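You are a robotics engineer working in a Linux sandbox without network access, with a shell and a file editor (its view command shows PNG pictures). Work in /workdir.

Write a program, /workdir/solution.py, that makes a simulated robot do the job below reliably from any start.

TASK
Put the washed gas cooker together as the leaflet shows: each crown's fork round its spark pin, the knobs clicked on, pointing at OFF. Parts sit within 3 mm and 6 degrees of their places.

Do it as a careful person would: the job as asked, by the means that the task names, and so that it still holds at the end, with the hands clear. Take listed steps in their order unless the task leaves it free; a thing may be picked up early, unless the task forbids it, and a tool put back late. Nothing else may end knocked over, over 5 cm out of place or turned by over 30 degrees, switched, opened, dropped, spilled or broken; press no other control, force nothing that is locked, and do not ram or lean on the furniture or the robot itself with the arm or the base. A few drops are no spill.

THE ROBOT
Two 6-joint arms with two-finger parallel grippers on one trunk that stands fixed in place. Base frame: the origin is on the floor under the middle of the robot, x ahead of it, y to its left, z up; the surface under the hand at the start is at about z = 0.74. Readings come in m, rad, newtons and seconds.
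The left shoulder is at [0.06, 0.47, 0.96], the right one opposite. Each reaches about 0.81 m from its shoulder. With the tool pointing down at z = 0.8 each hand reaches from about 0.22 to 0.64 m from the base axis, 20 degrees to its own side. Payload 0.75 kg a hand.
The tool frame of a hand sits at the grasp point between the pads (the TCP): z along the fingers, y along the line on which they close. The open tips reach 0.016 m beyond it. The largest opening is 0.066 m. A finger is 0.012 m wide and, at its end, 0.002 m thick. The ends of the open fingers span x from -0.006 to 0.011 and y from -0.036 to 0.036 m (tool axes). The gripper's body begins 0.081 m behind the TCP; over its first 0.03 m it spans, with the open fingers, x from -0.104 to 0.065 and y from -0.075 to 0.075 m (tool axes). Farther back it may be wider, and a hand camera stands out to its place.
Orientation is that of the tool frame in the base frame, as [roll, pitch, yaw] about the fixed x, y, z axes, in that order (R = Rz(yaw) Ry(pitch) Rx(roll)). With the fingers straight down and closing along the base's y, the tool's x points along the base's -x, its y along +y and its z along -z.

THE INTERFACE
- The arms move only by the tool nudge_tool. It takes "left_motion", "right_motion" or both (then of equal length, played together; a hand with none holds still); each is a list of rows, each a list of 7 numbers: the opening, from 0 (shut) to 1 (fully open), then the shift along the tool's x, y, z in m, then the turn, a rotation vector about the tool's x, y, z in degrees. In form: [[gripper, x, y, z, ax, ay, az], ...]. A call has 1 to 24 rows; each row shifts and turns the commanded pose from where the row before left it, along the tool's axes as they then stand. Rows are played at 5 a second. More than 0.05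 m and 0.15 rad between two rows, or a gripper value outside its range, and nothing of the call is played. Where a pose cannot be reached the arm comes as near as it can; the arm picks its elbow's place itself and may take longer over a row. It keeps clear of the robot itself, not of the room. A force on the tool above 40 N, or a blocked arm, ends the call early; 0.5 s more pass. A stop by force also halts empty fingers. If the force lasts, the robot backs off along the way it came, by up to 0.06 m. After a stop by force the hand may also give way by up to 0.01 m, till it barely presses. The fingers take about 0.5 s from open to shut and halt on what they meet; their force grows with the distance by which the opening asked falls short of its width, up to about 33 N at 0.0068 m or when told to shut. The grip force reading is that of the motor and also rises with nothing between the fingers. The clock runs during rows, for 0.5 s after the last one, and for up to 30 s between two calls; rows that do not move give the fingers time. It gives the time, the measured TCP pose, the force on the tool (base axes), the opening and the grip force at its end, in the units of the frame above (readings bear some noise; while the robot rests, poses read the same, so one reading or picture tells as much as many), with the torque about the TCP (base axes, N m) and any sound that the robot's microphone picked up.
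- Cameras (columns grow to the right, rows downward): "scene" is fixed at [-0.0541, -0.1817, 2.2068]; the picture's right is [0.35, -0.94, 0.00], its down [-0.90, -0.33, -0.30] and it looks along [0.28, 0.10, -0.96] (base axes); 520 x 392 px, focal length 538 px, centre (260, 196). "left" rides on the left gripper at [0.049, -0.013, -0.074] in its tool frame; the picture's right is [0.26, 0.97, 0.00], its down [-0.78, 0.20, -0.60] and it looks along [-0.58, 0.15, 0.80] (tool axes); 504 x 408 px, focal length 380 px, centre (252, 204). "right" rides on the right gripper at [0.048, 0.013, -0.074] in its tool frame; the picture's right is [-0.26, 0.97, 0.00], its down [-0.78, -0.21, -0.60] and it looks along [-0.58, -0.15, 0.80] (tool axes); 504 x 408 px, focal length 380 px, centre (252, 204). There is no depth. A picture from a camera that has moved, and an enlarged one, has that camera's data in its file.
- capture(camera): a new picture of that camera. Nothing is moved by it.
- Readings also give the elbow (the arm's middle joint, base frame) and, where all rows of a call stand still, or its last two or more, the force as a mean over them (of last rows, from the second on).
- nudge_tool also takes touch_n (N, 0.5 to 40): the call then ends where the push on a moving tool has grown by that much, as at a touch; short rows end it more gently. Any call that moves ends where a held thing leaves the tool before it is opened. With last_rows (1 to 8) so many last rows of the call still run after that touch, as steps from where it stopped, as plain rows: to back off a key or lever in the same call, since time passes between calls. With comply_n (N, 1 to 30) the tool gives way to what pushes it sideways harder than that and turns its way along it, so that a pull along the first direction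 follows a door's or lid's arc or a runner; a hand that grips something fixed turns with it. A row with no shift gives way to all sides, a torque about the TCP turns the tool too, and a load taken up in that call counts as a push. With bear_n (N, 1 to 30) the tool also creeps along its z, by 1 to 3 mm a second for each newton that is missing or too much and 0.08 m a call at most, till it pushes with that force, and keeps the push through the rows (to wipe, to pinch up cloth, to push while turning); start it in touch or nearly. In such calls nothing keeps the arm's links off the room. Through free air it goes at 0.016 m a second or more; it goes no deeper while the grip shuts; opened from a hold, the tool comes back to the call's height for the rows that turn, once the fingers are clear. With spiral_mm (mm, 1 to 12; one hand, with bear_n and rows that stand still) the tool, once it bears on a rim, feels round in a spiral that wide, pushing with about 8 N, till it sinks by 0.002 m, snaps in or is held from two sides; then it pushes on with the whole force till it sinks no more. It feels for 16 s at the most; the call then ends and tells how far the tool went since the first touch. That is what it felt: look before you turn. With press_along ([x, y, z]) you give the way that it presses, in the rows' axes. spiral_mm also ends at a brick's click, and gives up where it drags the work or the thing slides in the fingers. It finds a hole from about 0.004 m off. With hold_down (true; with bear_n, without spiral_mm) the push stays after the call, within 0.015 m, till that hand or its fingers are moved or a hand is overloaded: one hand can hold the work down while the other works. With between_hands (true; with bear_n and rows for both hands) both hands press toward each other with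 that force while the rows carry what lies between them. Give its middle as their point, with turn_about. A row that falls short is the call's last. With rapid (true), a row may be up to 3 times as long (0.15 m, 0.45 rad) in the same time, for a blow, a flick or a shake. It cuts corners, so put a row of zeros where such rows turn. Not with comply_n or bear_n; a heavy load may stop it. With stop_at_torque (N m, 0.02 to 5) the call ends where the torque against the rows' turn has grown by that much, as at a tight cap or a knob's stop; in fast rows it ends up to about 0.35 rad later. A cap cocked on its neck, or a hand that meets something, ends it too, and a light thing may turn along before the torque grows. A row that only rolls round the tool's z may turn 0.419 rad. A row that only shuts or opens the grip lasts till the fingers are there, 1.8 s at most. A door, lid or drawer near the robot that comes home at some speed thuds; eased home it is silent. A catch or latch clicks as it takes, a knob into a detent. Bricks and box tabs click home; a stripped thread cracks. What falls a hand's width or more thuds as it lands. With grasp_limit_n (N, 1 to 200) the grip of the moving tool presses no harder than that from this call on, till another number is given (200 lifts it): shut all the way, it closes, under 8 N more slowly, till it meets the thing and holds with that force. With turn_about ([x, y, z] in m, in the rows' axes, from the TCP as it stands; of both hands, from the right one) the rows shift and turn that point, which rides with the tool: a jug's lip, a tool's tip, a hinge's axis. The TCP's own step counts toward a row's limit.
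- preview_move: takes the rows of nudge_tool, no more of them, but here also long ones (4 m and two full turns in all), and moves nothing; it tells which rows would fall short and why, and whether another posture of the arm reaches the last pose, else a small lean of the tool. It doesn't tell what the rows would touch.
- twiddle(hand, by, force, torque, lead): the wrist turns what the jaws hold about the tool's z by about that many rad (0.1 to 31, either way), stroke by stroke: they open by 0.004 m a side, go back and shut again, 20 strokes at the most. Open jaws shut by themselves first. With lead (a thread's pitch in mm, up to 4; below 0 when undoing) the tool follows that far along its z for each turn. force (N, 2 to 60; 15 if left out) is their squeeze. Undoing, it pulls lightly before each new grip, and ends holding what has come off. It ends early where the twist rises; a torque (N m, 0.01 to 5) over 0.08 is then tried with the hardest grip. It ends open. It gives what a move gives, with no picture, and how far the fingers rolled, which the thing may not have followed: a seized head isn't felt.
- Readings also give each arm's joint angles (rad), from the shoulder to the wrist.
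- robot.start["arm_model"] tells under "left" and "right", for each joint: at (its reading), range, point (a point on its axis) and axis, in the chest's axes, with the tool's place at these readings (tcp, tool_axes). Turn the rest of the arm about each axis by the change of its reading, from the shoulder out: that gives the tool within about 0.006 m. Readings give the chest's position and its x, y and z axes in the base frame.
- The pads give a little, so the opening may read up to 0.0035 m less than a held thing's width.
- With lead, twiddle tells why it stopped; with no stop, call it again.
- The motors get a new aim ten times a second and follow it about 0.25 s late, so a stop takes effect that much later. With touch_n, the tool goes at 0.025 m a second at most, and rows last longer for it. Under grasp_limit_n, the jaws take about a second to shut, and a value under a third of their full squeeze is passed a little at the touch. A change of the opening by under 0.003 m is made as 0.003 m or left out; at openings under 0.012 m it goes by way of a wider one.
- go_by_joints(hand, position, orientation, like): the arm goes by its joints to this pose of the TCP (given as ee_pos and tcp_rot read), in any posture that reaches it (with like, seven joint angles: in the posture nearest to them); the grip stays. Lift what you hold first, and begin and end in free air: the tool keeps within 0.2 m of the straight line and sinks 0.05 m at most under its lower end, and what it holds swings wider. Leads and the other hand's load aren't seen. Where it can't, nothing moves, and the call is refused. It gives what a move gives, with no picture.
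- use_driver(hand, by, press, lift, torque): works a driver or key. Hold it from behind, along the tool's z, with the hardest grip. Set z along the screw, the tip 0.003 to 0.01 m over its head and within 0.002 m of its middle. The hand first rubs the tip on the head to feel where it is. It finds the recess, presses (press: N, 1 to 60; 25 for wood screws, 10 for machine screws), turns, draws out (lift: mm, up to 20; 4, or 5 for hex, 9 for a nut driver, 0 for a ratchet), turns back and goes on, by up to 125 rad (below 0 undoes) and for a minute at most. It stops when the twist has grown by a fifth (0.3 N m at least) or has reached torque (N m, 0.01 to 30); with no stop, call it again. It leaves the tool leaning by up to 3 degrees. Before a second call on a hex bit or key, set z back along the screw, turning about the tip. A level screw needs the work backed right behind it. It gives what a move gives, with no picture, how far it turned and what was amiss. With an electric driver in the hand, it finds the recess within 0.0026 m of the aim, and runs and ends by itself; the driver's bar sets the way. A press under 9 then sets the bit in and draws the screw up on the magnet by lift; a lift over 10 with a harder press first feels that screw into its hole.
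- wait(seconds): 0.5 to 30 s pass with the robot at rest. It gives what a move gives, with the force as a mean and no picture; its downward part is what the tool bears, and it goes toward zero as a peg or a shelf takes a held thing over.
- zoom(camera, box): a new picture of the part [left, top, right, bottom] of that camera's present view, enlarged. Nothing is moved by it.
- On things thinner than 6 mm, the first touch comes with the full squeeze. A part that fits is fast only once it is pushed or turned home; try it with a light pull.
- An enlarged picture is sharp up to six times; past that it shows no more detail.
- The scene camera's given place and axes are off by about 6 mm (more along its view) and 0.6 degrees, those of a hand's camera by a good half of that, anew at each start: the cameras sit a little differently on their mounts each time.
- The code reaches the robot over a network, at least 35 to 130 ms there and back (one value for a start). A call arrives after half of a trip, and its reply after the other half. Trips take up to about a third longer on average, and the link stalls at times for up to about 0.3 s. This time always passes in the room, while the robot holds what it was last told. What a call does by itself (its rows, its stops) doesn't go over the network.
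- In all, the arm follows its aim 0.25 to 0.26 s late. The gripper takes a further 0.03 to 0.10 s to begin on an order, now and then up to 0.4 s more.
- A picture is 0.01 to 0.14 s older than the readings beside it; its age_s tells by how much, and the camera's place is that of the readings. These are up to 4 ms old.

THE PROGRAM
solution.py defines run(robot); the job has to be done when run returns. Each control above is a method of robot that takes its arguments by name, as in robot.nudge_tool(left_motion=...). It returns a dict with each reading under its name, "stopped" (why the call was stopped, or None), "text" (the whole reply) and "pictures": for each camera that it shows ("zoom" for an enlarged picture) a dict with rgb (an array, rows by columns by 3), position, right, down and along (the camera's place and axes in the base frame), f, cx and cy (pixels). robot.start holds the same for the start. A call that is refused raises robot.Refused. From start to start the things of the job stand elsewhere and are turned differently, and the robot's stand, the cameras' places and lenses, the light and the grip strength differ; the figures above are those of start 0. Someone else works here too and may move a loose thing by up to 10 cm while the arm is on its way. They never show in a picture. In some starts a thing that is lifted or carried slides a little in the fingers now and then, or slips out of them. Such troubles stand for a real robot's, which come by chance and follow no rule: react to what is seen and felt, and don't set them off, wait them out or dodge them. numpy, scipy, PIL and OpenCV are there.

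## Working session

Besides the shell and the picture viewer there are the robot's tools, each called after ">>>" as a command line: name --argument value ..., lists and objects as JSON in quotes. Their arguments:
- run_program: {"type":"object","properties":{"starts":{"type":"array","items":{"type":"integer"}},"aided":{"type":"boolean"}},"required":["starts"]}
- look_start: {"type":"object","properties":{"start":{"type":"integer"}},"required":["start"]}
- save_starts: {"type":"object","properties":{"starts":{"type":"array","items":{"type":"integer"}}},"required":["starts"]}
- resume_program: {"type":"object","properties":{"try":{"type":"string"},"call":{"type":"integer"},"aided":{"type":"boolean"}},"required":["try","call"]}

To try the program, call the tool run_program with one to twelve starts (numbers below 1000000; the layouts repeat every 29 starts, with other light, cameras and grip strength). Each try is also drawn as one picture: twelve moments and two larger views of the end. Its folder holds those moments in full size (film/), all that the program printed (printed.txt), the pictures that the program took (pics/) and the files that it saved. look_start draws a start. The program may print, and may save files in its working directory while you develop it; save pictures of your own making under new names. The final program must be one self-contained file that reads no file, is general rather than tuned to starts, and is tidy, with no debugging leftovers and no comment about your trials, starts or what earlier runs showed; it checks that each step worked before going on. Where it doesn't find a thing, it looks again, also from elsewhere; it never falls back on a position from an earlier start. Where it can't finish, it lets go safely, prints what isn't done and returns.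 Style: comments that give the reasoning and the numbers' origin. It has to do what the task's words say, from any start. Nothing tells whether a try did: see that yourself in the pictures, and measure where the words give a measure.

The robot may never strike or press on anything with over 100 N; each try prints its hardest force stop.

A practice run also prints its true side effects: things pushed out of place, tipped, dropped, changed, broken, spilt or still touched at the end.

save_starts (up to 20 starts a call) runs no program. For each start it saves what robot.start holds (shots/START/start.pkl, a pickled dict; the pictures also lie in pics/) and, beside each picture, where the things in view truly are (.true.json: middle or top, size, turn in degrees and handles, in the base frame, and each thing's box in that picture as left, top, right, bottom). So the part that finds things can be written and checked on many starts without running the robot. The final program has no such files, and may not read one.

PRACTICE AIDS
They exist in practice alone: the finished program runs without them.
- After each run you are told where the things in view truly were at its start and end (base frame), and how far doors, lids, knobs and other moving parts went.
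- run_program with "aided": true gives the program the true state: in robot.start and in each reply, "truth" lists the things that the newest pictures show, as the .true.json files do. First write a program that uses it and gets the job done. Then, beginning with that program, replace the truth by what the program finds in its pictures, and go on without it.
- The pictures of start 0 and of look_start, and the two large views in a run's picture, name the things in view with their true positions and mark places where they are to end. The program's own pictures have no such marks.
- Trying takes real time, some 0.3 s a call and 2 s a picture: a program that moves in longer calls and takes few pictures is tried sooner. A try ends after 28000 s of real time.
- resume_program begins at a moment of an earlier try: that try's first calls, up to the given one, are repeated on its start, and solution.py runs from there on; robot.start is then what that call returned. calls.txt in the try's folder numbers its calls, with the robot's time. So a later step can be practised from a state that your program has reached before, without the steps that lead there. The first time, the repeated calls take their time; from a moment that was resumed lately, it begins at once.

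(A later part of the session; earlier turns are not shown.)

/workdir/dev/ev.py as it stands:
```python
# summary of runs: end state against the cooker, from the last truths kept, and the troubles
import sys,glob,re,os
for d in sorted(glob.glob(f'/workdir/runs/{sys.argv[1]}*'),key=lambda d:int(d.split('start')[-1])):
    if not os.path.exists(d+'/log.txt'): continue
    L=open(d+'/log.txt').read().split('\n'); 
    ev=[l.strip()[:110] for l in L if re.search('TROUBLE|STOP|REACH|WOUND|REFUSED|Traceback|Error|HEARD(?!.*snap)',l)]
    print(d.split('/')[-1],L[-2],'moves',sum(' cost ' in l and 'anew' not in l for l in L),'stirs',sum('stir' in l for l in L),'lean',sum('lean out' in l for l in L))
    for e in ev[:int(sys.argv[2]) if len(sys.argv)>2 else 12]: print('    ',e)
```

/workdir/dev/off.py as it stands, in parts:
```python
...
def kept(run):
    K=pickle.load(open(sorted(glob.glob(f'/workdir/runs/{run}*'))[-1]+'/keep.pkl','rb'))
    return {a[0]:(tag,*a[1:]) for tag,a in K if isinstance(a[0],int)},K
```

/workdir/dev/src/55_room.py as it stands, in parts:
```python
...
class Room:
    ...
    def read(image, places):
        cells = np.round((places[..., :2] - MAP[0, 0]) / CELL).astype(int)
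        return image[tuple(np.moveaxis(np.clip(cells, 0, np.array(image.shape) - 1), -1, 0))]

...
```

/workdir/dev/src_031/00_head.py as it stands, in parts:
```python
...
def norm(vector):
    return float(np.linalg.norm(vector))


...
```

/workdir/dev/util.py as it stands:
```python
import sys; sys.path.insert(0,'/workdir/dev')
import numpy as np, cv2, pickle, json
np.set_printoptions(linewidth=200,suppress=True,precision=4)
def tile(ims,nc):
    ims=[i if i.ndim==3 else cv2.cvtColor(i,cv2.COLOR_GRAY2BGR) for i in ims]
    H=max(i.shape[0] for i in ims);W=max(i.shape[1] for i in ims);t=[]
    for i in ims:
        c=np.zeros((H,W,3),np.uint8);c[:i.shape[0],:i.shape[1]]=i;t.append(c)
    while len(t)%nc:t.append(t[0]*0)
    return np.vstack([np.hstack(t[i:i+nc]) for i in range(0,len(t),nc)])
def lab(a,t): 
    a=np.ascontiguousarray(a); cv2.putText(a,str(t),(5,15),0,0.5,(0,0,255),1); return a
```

>>> run_program --starts '[71,86,59,60,61,62,64,65,66,67,68,69]' --aided true

```text
start 71: the program ran to its end; ended at 1050 s after 783 calls; force stops 0; side effects: none; picture: runs/037_start71/film.png
truly, at the start (base frame, m): table-top gas cooker middle [0.447, 0.064, 0.781], turned -91.0 degrees; large flame crown middle [0.656, -0.063, 0.75], turned 11.0 degrees; large flame cap middle [0.747, -0.281, 0.746], turned 126.0 degrees; round pot support middle [0.439, 0.464, 0.763], turned 92.0 degrees; small flame crown middle [0.621, 0.353, 0.75], turned -57.0 degrees; small flame cap middle [0.611, 0.043, 0.746], turned -101.0 degrees; round pot support middle [0.623, 0.497, 0.763], turned 153.0 degrees; medium flame crown middle [0.688, 0.126, 0.75], turned -29.0 degrees; medium flame cap middle [0.629, -0.275, 0.746], turned 55.0 degrees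; round pot support middle [0.401, -0.298, 0.763], turned -7.0 degrees; gas knob middle [0.512, -0.265, 0.753], turned 162.0 degrees; gas knob middle [0.516, -0.341, 0.753], turned -102.0 degrees; gas knob middle [0.627, -0.189, 0.753], turned 47.0 degrees
truly, at the end (base frame, m): table-top gas cooker middle [0.447, 0.064, 0.781], turned -91.0 degrees; large flame crown middle [0.465, 0.228, 0.815], turned -91.0 degrees; large flame cap middle [0.46, 0.228, 0.826], turned -172.0 degrees; round pot support middle [0.459, 0.064, 0.821], turned -1.0 degrees; small flame crown middle [0.464, 0.065, 0.815], turned -91.0 degrees; small flame cap middle [0.458, 0.065, 0.826], turned 49.0 degrees; round pot support middle [0.459, 0.229, 0.821], turned 90.0 degrees; medium flame crown middle [0.463, -0.102, 0.815], turned -92.0 degrees; medium flame cap middle [0.458, -0.101, 0.826], turned 73.0 degrees; round pot support middle [0.457, -0.1, 0.821], turned -1.0 degrees; gas knob middle [0.356, 0.23, 0.813], turned -92.0 degrees; gas knob middle [0.353, -0.1, 0.813], turned -90.0 degrees; gas knob middle [0.355, 0.065, 0.813], turned -91.0 degrees

start 86: the program ran to its end; ended at 1122 s after 824 calls; force stops 0; side effects: none; picture: runs/037_start86/film.png
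truly, at the start (base frame, m): table-top gas cooker middle [0.419, 0.0, 0.781], turned -89.0 degrees; large flame crown middle [0.682, -0.08, 0.75], turned -20.0 degrees; large flame cap middle [0.683, -0.31, 0.746], turned -161.0 degrees; round pot support middle [0.437, 0.364, 0.763], turned -112.0 degrees; small flame crown middle [0.682, 0.248, 0.75], turned -145.0 degrees; small flame cap middle [0.591, -0.085, 0.746], turned -36.0 degrees; round pot support middle [0.642, 0.375, 0.763], turned -17.0 degrees; medium flame crown middle [0.65, 0.093, 0.75], turned -101.0 degrees; medium flame cap middle [0.585, 0.002, 0.746], turned -90.0 degrees; round pot support middle [0.355, -0.364, 0.763], turned 63.0 degrees; gas knob middle [0.628, -0.404, 0.753], turned 31.0 degrees; gas knob middle [0.482, -0.374, 0.753], turned -104.0 degrees; gas knob middle [0.589, -0.251, 0.753], turned -149.0 degrees
truly, at the end (base frame, m): table-top gas cooker middle [0.419, 0.0, 0.781], turned -89.0 degrees; large flame crown middle [0.433, 0.166, 0.815], turned -89.0 degrees; large flame cap middle [0.428, 0.165, 0.826], turned -91.0 degrees; round pot support middle [0.432, 0.001, 0.821], turned -89.0 degrees; small flame crown middle [0.436, 0.001, 0.815], turned -89.0 degrees; small flame cap middle [0.431, 0.001, 0.826], turned 0.0 degrees; round pot support middle [0.427, 0.165, 0.821], turned -90.0 degrees; medium flame crown middle [0.438, -0.165, 0.815], turned -90.0 degrees; medium flame cap middle [0.432, -0.166, 0.826], turned 173.0 degrees; round pot support middle [0.433, -0.166, 0.821], turned 1.0 degrees; gas knob middle [0.329, -0.166, 0.813], turned -89.0 degrees; gas knob middle [0.327, -0.001, 0.813], turned -88.0 degrees; gas knob middle [0.324, 0.164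, 0.813], turned -90.0 degrees
large crown: the right arm stopped: stopped in row 9 (right hand): the held thing left the tool; the commanded pose is now the measured one
large crown: the fingers did not close on it

start 59: the program ran to its end; ended at 642 s after 413 calls; force stops 0; side effects: none; picture: runs/037_start59/film.png
truly, at the start (base frame, m): table-top gas cooker middle [0.37, -0.018, 0.781], turned -93.0 degrees; large flame crown middle [0.574, -0.151, 0.75], turned -59.0 degrees; large flame cap middle [0.714, -0.284, 0.746], turned -112.0 degrees; round pot support middle [0.35, 0.492, 0.763], turned 119.0 degrees; small flame crown middle [0.651, 0.249, 0.75], turned -37.0 degrees; small flame cap middle [0.634, -0.061, 0.746], turned -121.0 degrees; round pot support middle [0.559, 0.396, 0.763], turned -24.0 degrees; medium flame crown middle [0.549, 0.027, 0.75], turned -99.0 degrees; medium flame cap middle [0.65, 0.137, 0.746], turned 116.0 degrees; round pot support middle [0.4, -0.366, 0.763], turned 1.0 degrees; gas knob middle [0.551, -0.322, 0.753], turned 130.0 degrees; gas knob middle [0.59, -0.417, 0.753], turned -112.0 degrees; gas knob middle [0.583, -0.237, 0.753], turned -23.0 degrees
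truly, at the end (base frame, m): table-top gas cooker middle [0.37, -0.018, 0.781], turned -93.0 degrees; large flame crown middle [0.396, 0.146, 0.815], turned -92.0 degrees; large flame cap middle [0.793, -0.344, 0.746], turned -108.0 degrees; round pot support middle [0.35, 0.492, 0.763], turned 119.0 degrees; small flame crown middle [0.388, -0.02, 0.815], turned -93.0 degrees; small flame cap middle [0.382, -0.02, 0.826], turned -123.0 degrees; round pot support middle [0.559, 0.396, 0.763], turned -24.0 degrees; medium flame crown middle [0.381, -0.184, 0.815], turned -94.0 degrees; medium flame cap middle [0.377, -0.184, 0.826], turned 62.0 degrees; round pot support middle [0.4, -0.366, 0.763], turned 1.0 degrees; gas knob middle [0.551, -0.322, 0.753], turned 130.0 degrees; gas knob middle [0.59, -0.417, 0.753], turned -112.0 degrees; gas knob middle [0.583, -0.237, 0.753], turned -23.0 degrees
medium crown: the left arm stopped: stopped in row 1 (left hand): the held thing left the tool; the commanded pose is now the measured one
large cap: the fingers did not close on it
large cap: no grasp reaches it
large cap: no grasp reaches it
large cap: no grasp reaches it
large cap: no grasp reaches it
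large cap: no grasp reaches it
large cap: no grasp reaches it
large cap: no grasp reaches it
Not done: a large cap is not on its seat.
Not done: a pot support is not on its seat.
Not done: a pot support is not on its seat.
Not done: a pot support is not on its seat.
Not done: a knob is not on its seat.
Not done: a knob is not on its seat.
Not done: a knob is not on its seat.

start 60: the program ran to its end; ended at 1029 s after 729 calls; force stops 0; side effects: none; picture: runs/037_start60/film.png
truly, at the start (base frame, m): table-top gas cooker middle [0.356, 0.016, 0.781], turned -90.0 degrees; large flame crown middle [0.624, -0.119, 0.75], turned -124.0 degrees; large flame cap middle [0.578, -0.228, 0.746], turned -82.0 degrees; round pot support middle [0.342, 0.37, 0.763], turned -24.0 degrees; small flame crown middle [0.629, 0.24, 0.75], turned -15.0 degrees; small flame cap middle [0.529, -0.067, 0.746], turned 49.0 degrees; round pot support middle [0.616, 0.381, 0.763], turned -50.0 degrees; medium flame crown middle [0.556, 0.153, 0.75], turned -57.0 degrees; medium flame cap middle [0.532, 0.042, 0.746], turned -67.0 degrees; round pot support middle [0.328, -0.436, 0.763], turned -130.0 degrees; gas knob middle [0.385, -0.289, 0.753], turned 61.0 degrees; gas knob middle [0.525, -0.473, 0.753], turned -61.0 degrees; gas knob middle [0.589, -0.314, 0.753], turned 78.0 degrees
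truly, at the end (base frame, m): table-top gas cooker middle [0.356, 0.016, 0.781], turned -90.0 degrees; large flame crown middle [0.372, 0.182, 0.815], turned -90.0 degrees; large flame cap middle [0.366, 0.182, 0.826], turned -17.0 degrees; round pot support middle [0.369, 0.016, 0.821], turned 0.0 degrees; small flame crown middle [0.373, 0.016, 0.815], turned -90.0 degrees; small flame cap middle [0.368, 0.015, 0.826], turned 69.0 degrees; round pot support middle [0.368, 0.181, 0.821], turned -89.0 degrees; medium flame crown middle [0.376, -0.149, 0.815], turned -91.0 degrees; medium flame cap middle [0.371, -0.149, 0.826], turned -123.0 degrees; round pot support middle [0.37, -0.148, 0.821], turned -89.0 degrees; gas knob middle [0.263, 0.181, 0.813], turned -90.0 degrees; gas knob middle [0.266, -0.149, 0.813], turned -90.0 degrees; gas knob middle [0.264, 0.016, 0.813], turned -90.0 degrees

start 61: the program ran to its end; ended at 962 s after 699 calls; force stops 0; side effects: none; picture: runs/037_start61/film.png
truly, at the start (base frame, m): table-top gas cooker middle [0.392, 0.108, 0.781], turned -90.0 degrees; large flame crown middle [0.591, 0.053, 0.75], turned -73.0 degrees; large flame cap middle [0.613, -0.086, 0.746], turned -177.0 degrees; round pot support middle [0.365, 0.467, 0.763], turned 176.0 degrees; small flame crown middle [0.582, 0.348, 0.75], turned 63.0 degrees; small flame cap middle [0.638, 0.17, 0.746], turned -71.0 degrees; round pot support middle [0.56, 0.509, 0.763], turned 132.0 degrees; medium flame crown middle [0.645, 0.249, 0.75], turned 115.0 degrees; medium flame cap middle [0.562, 0.163, 0.746], turned -105.0 degrees; round pot support middle [0.346, -0.352, 0.763], turned -12.0 degrees; gas knob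 middle [0.462, -0.224, 0.753], turned 86.0 degrees; gas knob middle [0.385, -0.212, 0.753], turned -45.0 degrees; gas knob middle [0.59, -0.211, 0.753], turned -145.0 degrees
truly, at the end (base frame, m): table-top gas cooker middle [0.392, 0.108, 0.781], turned -90.0 degrees; large flame crown middle [0.408, 0.273, 0.815], turned -87.0 degrees; large flame cap middle [0.402, 0.273, 0.826], turned -111.0 degrees; round pot support middle [0.405, 0.108, 0.821], turned 90.0 degrees; small flame crown middle [0.409, 0.108, 0.815], turned -88.0 degrees; small flame cap middle [0.403, 0.108, 0.826], turned -120.0 degrees; round pot support middle [0.404, 0.273, 0.821], turned 90.0 degrees; medium flame cap middle [0.406, -0.056, 0.826], turned -74.0 degrees; round pot support middle [0.406, -0.055, 0.821], turned 0.0 degrees; gas knob middle [0.301, -0.057, 0.813], turned -90.0 degrees; gas knob middle [0.299, 0.272, 0.813], turned -89.0 degrees; gas knob middle [0.3, 0.107, 0.813], turned -89.0 degrees
small cap: it is not where it was

start 62: the program ran to its end; ended at 998 s after 692 calls; force stops 0; side effects: none; picture: runs/037_start62/film.png
truly, at the start (base frame, m): table-top gas cooker middle [0.375, -0.019, 0.781], turned -91.0 degrees; large flame crown middle [0.57, -0.242, 0.75], turned 0.0 degrees; large flame cap middle [0.508, -0.492, 0.746], turned -28.0 degrees; round pot support middle [0.37, 0.404, 0.763], turned 75.0 degrees; small flame crown middle [0.637, 0.09, 0.75], turned 24.0 degrees; small flame cap middle [0.543, 0.067, 0.746], turned -178.0 degrees; round pot support middle [0.551, 0.347, 0.763], turned -109.0 degrees; medium flame crown middle [0.619, -0.019, 0.75], turned 173.0 degrees; medium flame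 cap middle [0.639, -0.152, 0.746], turned 77.0 degrees; round pot support middle [0.3, -0.387, 0.763], turned -126.0 degrees; gas knob middle [0.738, -0.292, 0.753], turned 133.0 degrees
truly, at the end (base frame, m): table-top gas cooker middle [0.375, -0.019, 0.781], turned -91.0 degrees; large flame crown middle [0.394, 0.146, 0.815], turned -89.0 degrees; large flame cap middle [0.388, 0.146, 0.826], turned 57.0 degrees; round pot support middle [0.389, 0.146, 0.821], turned 89.0 degrees; small flame crown middle [0.393, -0.019, 0.815], turned -89.0 degrees; small flame cap middle [0.388, -0.02, 0.826], turned 136.0 degrees; round pot support middle [0.389, -0.019, 0.821], turned 179.0 degrees; medium flame crown middle [0.392, -0.184, 0.815], turned -93.0 degrees; medium flame cap middle [0.387, -0.184, 0.826], turned 112.0 degrees; round pot support middle [0.385, -0.185, 0.821], turned -91.0 degrees; gas knob middle [0.283, -0.018, 0.813], turned -91.0 degrees; gas knob middle [0.281, -0.183, 0.813], turned -89.0 degrees; gas knob middle [0.285, 0.147, 0.813], turned -93.0 degrees

start 64: the program ran to its end; ended at 1000 s after 708 calls; force stops 0; side effects: none; picture: runs/037_start64/film.png
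truly, at the start (base frame, m): table-top gas cooker middle [0.326, 0.02, 0.781], turned -89.0 degrees; large flame crown middle [0.538, -0.152, 0.75], turned -142.0 degrees; large flame cap middle [0.651, -0.22, 0.746], turned -45.0 degrees; round pot support middle [0.252, 0.413, 0.763], turned -6.0 degrees; small flame crown middle [0.507, 0.172, 0.75], turned 11.0 degrees; small flame cap middle [0.495, -0.028, 0.746], turned -87.0 degrees; round pot support middle [0.511, 0.382, 0.763], turned -86.0 degrees; medium flame crown middle [0.558, 0.079, 0.75], turned -100.0 degrees; medium flame cap middle [0.575, -0.01, 0.746], turned 102.0 degrees; round pot support middle [0.24, -0.31, 0.763], turned 92.0 degrees; gas knob middle [0.347, -0.31, 0.753], turned -81.0 degrees; gas knob middle [0.451, -0.346, 0.753], turned -108.0 degrees; gas knob middle [0.534, -0.246, 0.753], turned -32.0 degrees
truly, at the end (base frame, m): table-top gas cooker middle [0.326, 0.02, 0.781], turned -89.0 degrees; large flame crown middle [0.341, 0.185, 0.815], turned -89.0 degrees; large flame cap middle [0.336, 0.184, 0.826], turned 15.0 degrees; round pot support middle [0.336, 0.184, 0.821], turned 91.0 degrees; small flame crown middle [0.343, 0.02, 0.815], turned -92.0 degrees; small flame cap middle [0.337, 0.019, 0.826], turned -41.0 degrees; round pot support middle [0.338, 0.019, 0.821], turned -89.0 degrees; medium flame crown middle [0.346, -0.145, 0.815], turned -87.0 degrees; medium flame cap middle [0.341, -0.145, 0.826], turned -87.0 degrees; round pot support middle [0.339, -0.146, 0.821], turned 1.0 degrees; gas knob middle [0.234, 0.019, 0.813], turned -88.0 degrees; gas knob middle [0.236, -0.146, 0.813], turned -89.0 degrees; gas knob middle [0.232, 0.184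, 0.813], turned -90.0 degrees

start 65: the program ran to its end; ended at 970 s after 722 calls; force stops 0; side effects: none; picture: runs/037_start65/film.png
truly, at the start (base frame, m): table-top gas cooker middle [0.366, -0.015, 0.781], turned 94.0 degrees; large flame crown middle [0.617, -0.251, 0.75], turned -176.0 degrees; large flame cap middle [0.48, -0.559, 0.746], turned -10.0 degrees; round pot support middle [0.351, 0.335, 0.763], turned 13.0 degrees; small flame crown middle [0.568, 0.205, 0.75], turned -60.0 degrees; small flame cap middle [0.563, -0.106, 0.746], turned -62.0 degrees; round pot support middle [0.582, 0.38, 0.763], turned -39.0 degrees; medium flame crown middle [0.563, 0.091, 0.75], turned -153.0 degrees; medium flame cap middle [0.555, 0.008, 0.746], turned -99.0 degrees; round pot support middle [0.282, -0.475, 0.763], turned 138.0 degrees; gas knob middle [0.434, -0.347, 0.753], turned -11.0 degrees; gas knob middle [0.463, -0.42, 0.753], turned 100.0 degrees; gas knob middle [0.623, -0.398, 0.753], turned -61.0 degrees
truly, at the end (base frame, m): table-top gas cooker middle [0.366, -0.015, 0.781], turned 94.0 degrees; large flame crown middle [0.36, -0.181, 0.815], turned 92.0 degrees; large flame cap middle [0.365, -0.181, 0.826], turned 45.0 degrees; round pot support middle [0.355, -0.017, 0.821], turned 4.0 degrees; small flame crown middle [0.349, -0.017, 0.815], turned 95.0 degrees; small flame cap middle [0.354, -0.017, 0.826], turned -33.0 degrees; round pot support middle [0.343, 0.149, 0.821], turned -86.0 degrees; medium flame crown middle [0.337, 0.148, 0.815], turned 94.0 degrees; medium flame cap middle [0.343, 0.149, 0.826], turned 64.0 degrees; round pot support middle [0.366, -0.179, 0.821],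 turned -87.0 degrees; gas knob middle [0.447, 0.156, 0.813], turned 93.0 degrees; gas knob middle [0.469, -0.173, 0.813], turned 95.0 degrees; gas knob middle [0.458, -0.009, 0.813], turned 92.0 degrees

start 66: the program ran to its end; ended at 1138 s after 797 calls; force stops 0; side effects: none; picture: runs/037_start66/film.png
truly, at the start (base frame, m): table-top gas cooker middle [0.376, 0.021, 0.781], turned -89.0 degrees; large flame crown middle [0.644, -0.036, 0.75], turned -46.0 degrees; large flame cap middle [0.549, -0.061, 0.746], turned -6.0 degrees; round pot support middle [0.36, 0.443, 0.763], turned -87.0 degrees; small flame crown middle [0.571, 0.279, 0.75], turned 101.0 degrees; small flame cap middle [0.602, 0.099, 0.746], turned -113.0 degrees; round pot support middle [0.652, 0.403, 0.763], turned 170.0 degrees; medium flame crown middle [0.584, 0.184, 0.75], turned -82.0 degrees; medium flame cap middle [0.58, -0.147, 0.746], turned -119.0 degrees; round pot support middle [0.369, -0.349, 0.763], turned -130.0 degrees; gas knob middle [0.599, -0.299, 0.753], turned 35.0 degrees; gas knob middle [0.5, -0.355, 0.753], turned 75.0 degrees; gas knob middle [0.604, -0.23, 0.753], turned 42.0 degrees
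truly, at the end (base frame, m): table-top gas cooker middle [0.376, 0.021, 0.781], turned -89.0 degrees; large flame crown middle [0.39, 0.186, 0.815], turned -89.0 degrees; large flame cap middle [0.384, 0.186, 0.826], turned 54.0 degrees; round pot support middle [0.388, 0.02, 0.821], turned -89.0 degrees; small flame crown middle [0.393, 0.021, 0.815], turned -91.0 degrees; small flame cap middle [0.387, 0.021, 0.826], turned -132.0 degrees; round pot support middle [0.384, 0.186, 0.821], turned -179.0 degrees; medium flame crown middle [0.396, -0.144, 0.815], turned -88.0 degrees; medium flame cap middle [0.39, -0.144, 0.826], turned -103.0 degrees; round pot support middle [0.39, -0.144, 0.821], turned -90.0 degrees; gas knob middle [0.284, 0.019, 0.813], turned -88.0 degrees; gas knob middle [0.287, -0.146, 0.813], turned -88.0 degrees; gas knob middle [0.281, 0.184, 0.813], turned -90.0 degrees
pot support: it is not where it was
pot support: the left arm stopped: stopped in row 4 (left hand): the held thing left the tool; the commanded pose is now the measured one

start 67: the program ran to its end; ended at 935 s after 672 calls; force stops 0; side effects: none; picture: runs/037_start67/film.png
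truly, at the start (base frame, m): table-top gas cooker middle [0.313, 0.144, 0.781], turned -90.0 degrees; large flame crown middle [0.528, -0.044, 0.75], turned -36.0 degrees; large flame cap middle [0.454, -0.164, 0.746], turned -109.0 degrees; round pot support middle [0.293, 0.496, 0.763], turned 100.0 degrees; small flame crown middle [0.602, 0.292, 0.75], turned -166.0 degrees; small flame cap middle [0.538, 0.399, 0.746], turned 152.0 degrees; round pot support middle [0.468, 0.549, 0.763], turned 171.0 degrees; medium flame crown middle [0.507, 0.229, 0.75], turned -76.0 degrees; medium flame cap middle [0.494, 0.313, 0.746], turned -93.0 degrees; round pot support middle [0.284, -0.227, 0.763], turned 161.0 degrees; gas knob middle [0.425, -0.252, 0.753], turned 152.0 degrees; gas knob middle [0.539, -0.307, 0.753], turned 53.0 degrees; gas knob middle [0.661, -0.138, 0.753], turned -48.0 degrees
truly, at the end (base frame, m): table-top gas cooker middle [0.313, 0.144, 0.781], turned -90.0 degrees; large flame crown middle [0.33, 0.308, 0.815], turned -90.0 degrees; large flame cap middle [0.325, 0.309, 0.826], turned -86.0 degrees; round pot support middle [0.326, 0.144, 0.821], turned 90.0 degrees; small flame crown middle [0.33, 0.144, 0.815], turned -90.0 degrees; small flame cap middle [0.324, 0.145, 0.826], turned 106.0 degrees; round pot support middle [0.327, 0.308, 0.821], turned 89.0 degrees; medium flame crown middle [0.331, -0.021, 0.815], turned -91.0 degrees; medium flame cap middle [0.326, -0.022, 0.826], turned -133.0 degrees; round pot support middle [0.325, -0.022, 0.821], turned -180.0 degrees; gas knob middle [0.222, 0.309, 0.813], turned -90.0 degrees; gas knob middle [0.221, -0.021, 0.813], turned -90.0 degrees; gas knob middle [0.221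, 0.144, 0.813], turned -90.0 degrees
large crown: it is not where it was

start 68: the program ran to its end; ended at 1586 s after 1179 calls; force stops 0; side effects: none; picture: runs/037_start68/film.png
truly, at the start (base frame, m): table-top gas cooker middle [0.381, -0.032, 0.781], turned -88.0 degrees; large flame crown middle [0.591, -0.16, 0.75], turned -63.0 degrees; large flame cap middle [0.638, -0.055, 0.746], turned -178.0 degrees; round pot support middle [0.442, 0.32, 0.763], turned -97.0 degrees; small flame crown middle [0.588, 0.182, 0.75], turned 111.0 degrees; small flame cap middle [0.627, -0.256, 0.746], turned -159.0 degrees; round pot support middle [0.636, 0.296, 0.763], turned -101.0 degrees; medium flame crown middle [0.597, 0.062, 0.75], turned 139.0 degrees; medium flame cap middle [0.562, -0.035, 0.746], turned -81.0 degrees; round pot support middle [0.308, -0.42, 0.763], turned 45.0 degrees; gas knob middle [0.453, -0.361, 0.753], turned 28.0 degrees; gas knob middle [0.447, -0.438, 0.753], turned 7.0 degrees; gas knob middle [0.558, -0.342, 0.753], turned 131.0 degrees
truly, at the end (base frame, m): table-top gas cooker middle [0.381, -0.032, 0.781], turned -88.0 degrees; large flame crown middle [0.393, 0.134, 0.815], turned -87.0 degrees; large flame cap middle [0.387, 0.134, 0.826], turned 147.0 degrees; round pot support middle [0.388, 0.132, 0.821], turned -88.0 degrees; small flame crown middle [0.399, -0.032, 0.815], turned -89.0 degrees; small flame cap middle [0.394, -0.033, 0.826], turned -133.0 degrees; round pot support middle [0.394, -0.032, 0.821], turned -88.0 degrees; medium flame crown middle [0.405, -0.197, 0.815], turned -91.0 degrees; medium flame cap middle [0.401, -0.196, 0.826], turned -84.0 degrees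; round pot support middle [0.399, -0.197, 0.821], turned 91.0 degrees; gas knob middle [0.29, -0.036, 0.813], turned -88.0 degrees; gas knob middle [0.295, -0.2, 0.813], turned -90.0 degrees; gas knob middle [0.284, 0.129, 0.813], turned -89.0 degrees
large crown: the fingers did not close on it
pot support: the left arm stopped: stopped in row 5 (left hand): the held thing left the tool; the commanded pose is now the measured one

start 69: the program ran to its end; ended at 1052 s after 695 calls; force stops 0; side effects: none; picture: runs/037_start69/film.png
truly, at the start (base frame, m): table-top gas cooker middle [0.378, -0.104, 0.781], turned -84.0 degrees; large flame crown middle [0.629, -0.248, 0.75], turned -97.0 degrees; large flame cap middle [0.623, -0.36, 0.746], turned -104.0 degrees; round pot support middle [0.319, 0.269, 0.763], turned -112.0 degrees; small flame crown middle [0.597, 0.099, 0.75], turned 115.0 degrees; small flame cap middle [0.567, -0.11, 0.746], turned 83.0 degrees; round pot support middle [0.583, 0.313, 0.763], turned -153.0 degrees; medium flame crown middle [0.623, 0.013, 0.75], turned 58.0 degrees; medium flame cap middle [0.64, -0.083, 0.746], turned 4.0 degrees; round pot support middle [0.349, -0.463, 0.763], turned 92.0 degrees; gas knob middle [0.484, -0.416, 0.753], turned -19.0 degrees; gas knob middle [0.549, -0.574, 0.753], turned -177.0 degrees; gas knob middle [0.543, -0.405, 0.753], turned -40.0 degrees
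truly, at the end (base frame, m): table-top gas cooker middle [0.378, -0.104, 0.781], turned -84.0 degrees; large flame crown middle [0.378, 0.062, 0.815], turned -83.0 degrees; large flame cap middle [0.373, 0.062, 0.826], turned -52.0 degrees; round pot support middle [0.391, -0.103, 0.821], turned 7.0 degrees; small flame crown middle [0.395, -0.103, 0.815], turned -84.0 degrees; small flame cap middle [0.389, -0.104, 0.826], turned 95.0 degrees; round pot support middle [0.37, 0.061, 0.821], turned -175.0 degrees; medium flame crown middle [0.414, -0.265, 0.815], turned -83.0 degrees; medium flame cap middle [0.408, -0.266, 0.826], turned 146.0 degrees; round pot support middle [0.408, -0.268, 0.821], turned -174.0 degrees; gas knob middle [0.287, -0.115, 0.813], turned -83.0 degrees; gas knob middle [0.306, -0.279, 0.813], turned -83.0 degrees; gas knob middle [0.268, 0.049, 0.813], turned -83.0 degrees
```

```bash
cd /workdir/dev; python ev.py 037 | grep -v "no grasp" | cut -c1-130; cat > t61.py <<'EOF'
from off import *
import glob,pickle
S=np.array([[.06,.47],[.06,-.47]])
def far(p): return np.linalg.norm(S-p[:2],axis=1).min()
n=0
for d in sorted(glob.glob('/workdir/runs/0*_start*'))[-75:]:
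    try: N,K=kept(d.split('/')[-1])
    except Exception as e: continue
    n+=1; log=open(d+'/log.txt').read()
    last={}; held=set()
    for k in sorted(N):
        tr=N[k][-1]
        if N[k][0]=='held': held.add(N[k][1])
        if not tr: continue
        for x in tr:
            nm=x['name'].replace('flame ','').replace('round ','').replace('gas knob','knob'); c=np.array(x['centre'])
            if 'cooker' in nm or 'leaflet' in nm: continue
            if nm in ('knob','pot support'):
                L=last.setdefault(nm,[])
                if k<8 and all(np.linalg.norm(c-o)>.01 for o in L): L.append(c)
                elif nm not in held and all(np.linalg.norm(c-o)>.02 for o in L):
                    o=min(L,key=lambda o:np.linalg.norm(c-o)) if L else c; L.append(c)
                    if len(L)>3: print(d.split('/')[-1],nm,o[:2],c[:2],'moved %.0f'%(1e3*np.linalg.norm(c-o)),'far %.3f -> %.3f'%(far(o),far(c)))
                continue
            if nm in last and nm not in held and np.linalg.norm(c-last[nm])>.02:
                print(d.split('/')[-1],nm,last[nm][:2].round(3).tolist(),c[:2].round(3).tolist(),'moved %.0f'%(1e3*np.linalg.norm(c-last[nm])),'far %.3f -> %.3f'%(far(last[nm]),far(c)))
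            last[nm]=c
print(n)
EOF
python t61.py
```

```text
037_start59 calls 413 real 851 moves 10 stirs 10 lean 0
     STOP 95 stopped in row 1 (left hand): the held thing left the tool; the commanded pose is now the measured one
     TROUBLE medium crown the left arm stopped: stopped in row 1 (left hand): the held thing left the tool; the com
     TROUBLE large cap the fingers did not close on it
037_start60 calls 729 real 1314 moves 17 stirs 18 lean 0
037_start61 calls 699 real 1244 moves 17 stirs 18 lean 0
     TROUBLE small cap it is not where it was
037_start62 calls 692 real 1338 moves 18 stirs 24 lean 0
037_start64 calls 708 real 1302 moves 17 stirs 23 lean 0
037_start65 calls 722 real 1296 moves 16 stirs 18 lean 0
037_start66 calls 797 real 1393 moves 21 stirs 23 lean 0
     TROUBLE pot support it is not where it was
     STOP 524 stopped in row 4 (left hand): the held thing left the tool; the commanded pose is now the measured on
     TROUBLE pot support the left arm stopped: stopped in row 4 (left hand): the held thing left the tool; the comm
037_start67 calls 672 real 1201 moves 16 stirs 23 lean 0
     TROUBLE large crown it is not where it was
037_start68 calls 1179 real 1874 moves 30 stirs 34 lean 0
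     TROUBLE large crown the fingers did not close on it
     STOP 841 stopped in row 5 (left hand): the held thing left the tool; the commanded pose is now the measured on
     TROUBLE pot support the left arm stopped: stopped in row 5 (left hand): the held thing left the tool; the comm
037_start69 calls 695 real 1322 moves 16 stirs 22 lean 0
037_start71 calls 783 real 1303 moves 19 stirs 13 lean 0
037_start86 calls 824 real 1353 moves 20 stirs 13 lean 0
     STOP 168 stopped in row 9 (right hand): the held thing left the tool; the commanded pose is now the measured o
     TROUBLE large crown the right arm stopped: stopped in row 9 (right hand): the held thing left the tool; the co
     TROUBLE large crown the fingers did not close on it
018_start3 medium crown [0.645, 0.249] [0.628, 0.344] moved 97 far 0.625 -> 0.582
027_start3 small cap [0.638, 0.17] [0.621, 0.259] moved 91 far 0.651 -> 0.599
029_start10 large cap [0.638, -0.055] [0.608, -0.024] moved 43 far 0.712 -> 0.707
029_start11 small crown [0.597, 0.099] [0.552, 0.144] moved 64 far 0.653 -> 0.590
029_start12 medium cap [0.591, 0.152] [0.536, 0.146] moved 55 far 0.619 -> 0.576
029_start14 medium crown [0.5, 0.147] [0.579, 0.175] moved 84 far 0.546 -> 0.597
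031_start12 small crown [0.491, 0.112] [0.487, 0.049] moved 63 far 0.560 -> 0.600
031_start24 small cap [0.556, -0.075] [0.502, -0.074] moved 54 far 0.634 -> 0.593
031_start25 small crown [0.574, 0.243] [0.621, 0.212] moved 56 far 0.562 -> 0.617
034_start13 small cap [0.611, 0.043] [0.668, 0.106] moved 85 far 0.697 -> 0.709
034_start28 medium cap [0.577, -0.004] [0.627, -0.066] moved 80 far 0.696 -> 0.696
034_start28 pot support [0.437 0.364] [0.42  0.449] moved 87 far 0.392 -> 0.361
036_start28 medium cap [0.585, 0.002] [0.617, -0.013] moved 35 far 0.703 -> 0.720
036_start42 small cap [0.611, 0.043] [0.631, 0.036] moved 21 far 0.697 -> 0.717
037_start59 large cap [0.714, -0.284] [0.793, -0.344] moved 99 far 0.680 -> 0.744
037_start61 small cap [0.638, 0.17] [0.626, 0.263] moved 94 far 0.651 -> 0.603
037_start67 large crown [0.528, -0.044] [0.473, 0.03] moved 92 far 0.633 -> 0.603
037_start68 large crown [0.591, -0.16] [0.538, -0.236] moved 93 far 0.615 -> 0.532
037_start86 medium cap [0.586, 0.002] [0.617, -0.015] moved 35 far 0.704 -> 0.719
74
```

```bash
cd /workdir/dev; grep "final cost\|relay cost\|anew\|TROUBLE\|OFF SEAT" ../runs/037_start68/log.txt | tr -s ' ' | cut -c1-110 | head -90
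```

```text
small crown left relay cost 3.2 lean 15 grip 0 t=42
 anew left False cost 3.1 lean 15 24.3
small crown left relay cost 3.1 lean 15 grip 0 t=119
small crown right final cost 0.1 lean 0 grip 0 t=101
 OFF SEAT [ 0.2 -0.2 -0.3 0.2 -0.5] -0.16
medium crown left relay cost 7.6 lean 38 grip 1 t=165
 anew left False cost 7.6 lean 38 2.01
medium crown right final cost 0.2 lean 0 grip 0 t=217
 OFF SEAT [ 0.6 0.1 -0.5 0.2 -0.3] 3.25
large crown right relay cost 3.0 lean 15 grip 0 t=313
 anew right False cost 3.0 lean 15 6.21
TROUBLE large crown the fingers did not close on it
large crown right relay cost 2.6 lean 0 grip 0 t=346
 anew right False cost 2.6 lean 0 3.33
large crown left final cost 0.1 lean 0 grip 0 t=265
 OFF SEAT [-0.4 1. 0.6 1.4 -0.8] 1.28
 OFF SEAT [ 2.8 1.9 -4.7 2.2 -3.1] 1.68
 OFF SEAT [ 2.2 -0.7 -4. -0.2 -2.2] 2.84
medium crown right final cost 0.0 lean 0 grip 0 t=445
 OFF SEAT [-0.5 -0.8 -0.8 0.1 -1. ] 1.34
 OFF SEAT [ 2.2 1.2 -4.6 2.3 -3.1] 1.12
 OFF SEAT [ 1.3 -1.1 -3.5 0.3 -1.8] 1.92
medium crown right final cost 0.0 lean 0 grip 0 t=488
 OFF SEAT [-0.5 -0.2 -0.7 0.4 -1.1] 0.58
 OFF SEAT [ 1.8 1.2 -4.1 2. -2.8] -0.1
 OFF SEAT [ 1.9 -0.9 -4.2 -0.1 -2.2] 0.24
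medium crown right final cost 0.0 lean 0 grip 0 t=533
 OFF SEAT [ 0.5 0.3 -0.9 0.2 -1. ] 0.92
 OFF SEAT [ 3.3 2.1 -4.8 2. -3.4] 0.58
 OFF SEAT [ 3. -0.2 -4.3 0.1 -2.8] 2.06
medium crown right final cost 0.0 lean 0 grip 0 t=574
 OFF SEAT [-0.2 -0.7 -0.6 0.4 -1.6] 2.55
 OFF SEAT [ 2.4 1.1 -4.5 1.9 -3.2] 2.41
 OFF SEAT [ 2. -1.3 -4.1 -0.4 -2.2] 3.52
medium crown right final cost 0.0 lean 0 grip 0 t=620
 OFF SEAT [ 0.2 -0.6 -0.7 0.8 -1.2] 0.06
 OFF SEAT [ 2.9 1.2 -4.6 1.9 -3.2] -0.82
 OFF SEAT [ 2.2 -1. -3.7 0.2 -2. ] 4.34
medium crown right final cost 0.0 lean 0 grip 0 t=666
 OFF SEAT [ 0.3 0.1 -0.7 0.4 -1.4] 0.13
 OFF SEAT [ 2.5 1.9 -4.1 2.3 -2.4] -0.08
 OFF SEAT [ 2.6 -0.5 -4. -0.3 -2.2] -1.36
medium crown right final cost 0.0 lean 0 grip 0 t=710
 OFF SEAT [ 0. -0.7 -1. 0.1 -1.2] 1.43
 OFF SEAT [ 2.6 1.1 -4.6 1.9 -3.2] 1.25
 OFF SEAT [ 1.9 -1.1 -3.8 0.3 -2.1] 2.15
medium crown right final cost 0.0 lean 0 grip 0 t=755
 OFF SEAT [ 0.6 0.1 -0.8 0.7 -1.2] -0.05
 OFF SEAT [ 3.3 2. -4.8 2.3 -3.2] -0.55
 OFF SEAT [ 1.6 0.1 -2.4 0.9 -1.3] 0.32
 OFF SEAT [ 2.4 1.8 -4.7 1.9 -2.5] 1.02
 OFF SEAT [ 3.4 -0.7 -5.1 0.2 -3.1] -0.92
small crown right final cost 1.0 lean 0 grip 0 t=806
 OFF SEAT [-0.4 -0.2 -1. 0.4 -1.3] -0.5
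 OFF SEAT [ 3.1 2. -4.4 2.2 -3.1] -0.5
 OFF SEAT [ 2.5 -0.2 -3.6 0.5 -2.1] -5.99
medium crown right final cost 0.0 lean 0 grip 0 t=850
 OFF SEAT [-0. -0.3 -0.6 0. -1.7] -0.48
 OFF SEAT [ 2.4 1.5 -4.6 2.3 -3.1] -0.76
 OFF SEAT [ 1.6 -0.7 -3.4 0.2 -1.8] -0.21
 OFF SEAT [ 1.2 1.3 -3.5 1.4 -2.2] 0.09
 OFF SEAT [-0.3 0.6 -0.1 0.3 -0.6] 0.1
small cap right final cost 0.6 lean 15 grip 0 t=904
 anew right True cost 0.5 lean 10 6.5
 OFF SEAT [-0.7 -2.6 -0.3 -3.6 0.3] 0.0
medium cap right final cost 3.6 lean 25 grip 0 t=953
 anew right True cost 3.6 lean 20 6.51
 OFF SEAT [ 0.4 1.5 -0.9 -0.8 -1.7] 0.0
large cap right relay cost 7.9 lean 43 grip 0 t=1011
 anew right False cost 7.5 lean 40 1.89
large cap left final cost 0.0 lean 0 grip 0 t=914
 OFF SEAT [-0. 0.2 -0.3 1.6 -1.2] 0.0
 OFF SEAT [-0.3 1.2 -0.5 -2. -1.5] 0.0
 OFF SEAT [-0.1 -1.8 -1.5 -0.6 -1.4] 0.0
 OFF SEAT [ 0.2 0.4 0.2 0.9 -0.4] 0.0
pot support left final cost 0.0 lean 0 grip 0 t=1120
 anew left True cost 0.0 lean 0 0.27
TROUBLE pot support the left arm stopped: stopped in row 5 (left hand): the held thing left the tool; the comm
pot support left final cost 0.0 lean 0 grip 0 t=1148
 anew left True cost 0.0 lean 0 0.27
 OFF SEAT [-0.2 -1. 0.4 0.6 -0.6] 0.01
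pot support right final cost 0.0 lean 0 grip 0 t=1116
 anew right True cost 0.1 lean 0 0.5
 OFF SEAT [-0.1 -0.5 0.1 -0.2 1. ] -0.21
pot support left final cost 0.2 lean 5 grip 0 t=1196
 anew left True cost 0.1 lean 5 0.19
 OFF SEAT [ 0.5 0.2 -0.2 -0.2 -0.4] 0.35
 OFF SEAT [-0.2 -0.6 -0.1 -0.3 -0.8] -0.35
 OFF SEAT [ 0.5 -0.1 0.2 -0.5 -0.1] 0.18
 OFF SEAT [-0.2 -0.9 0.4 0.3 -0.6] -0.1
```

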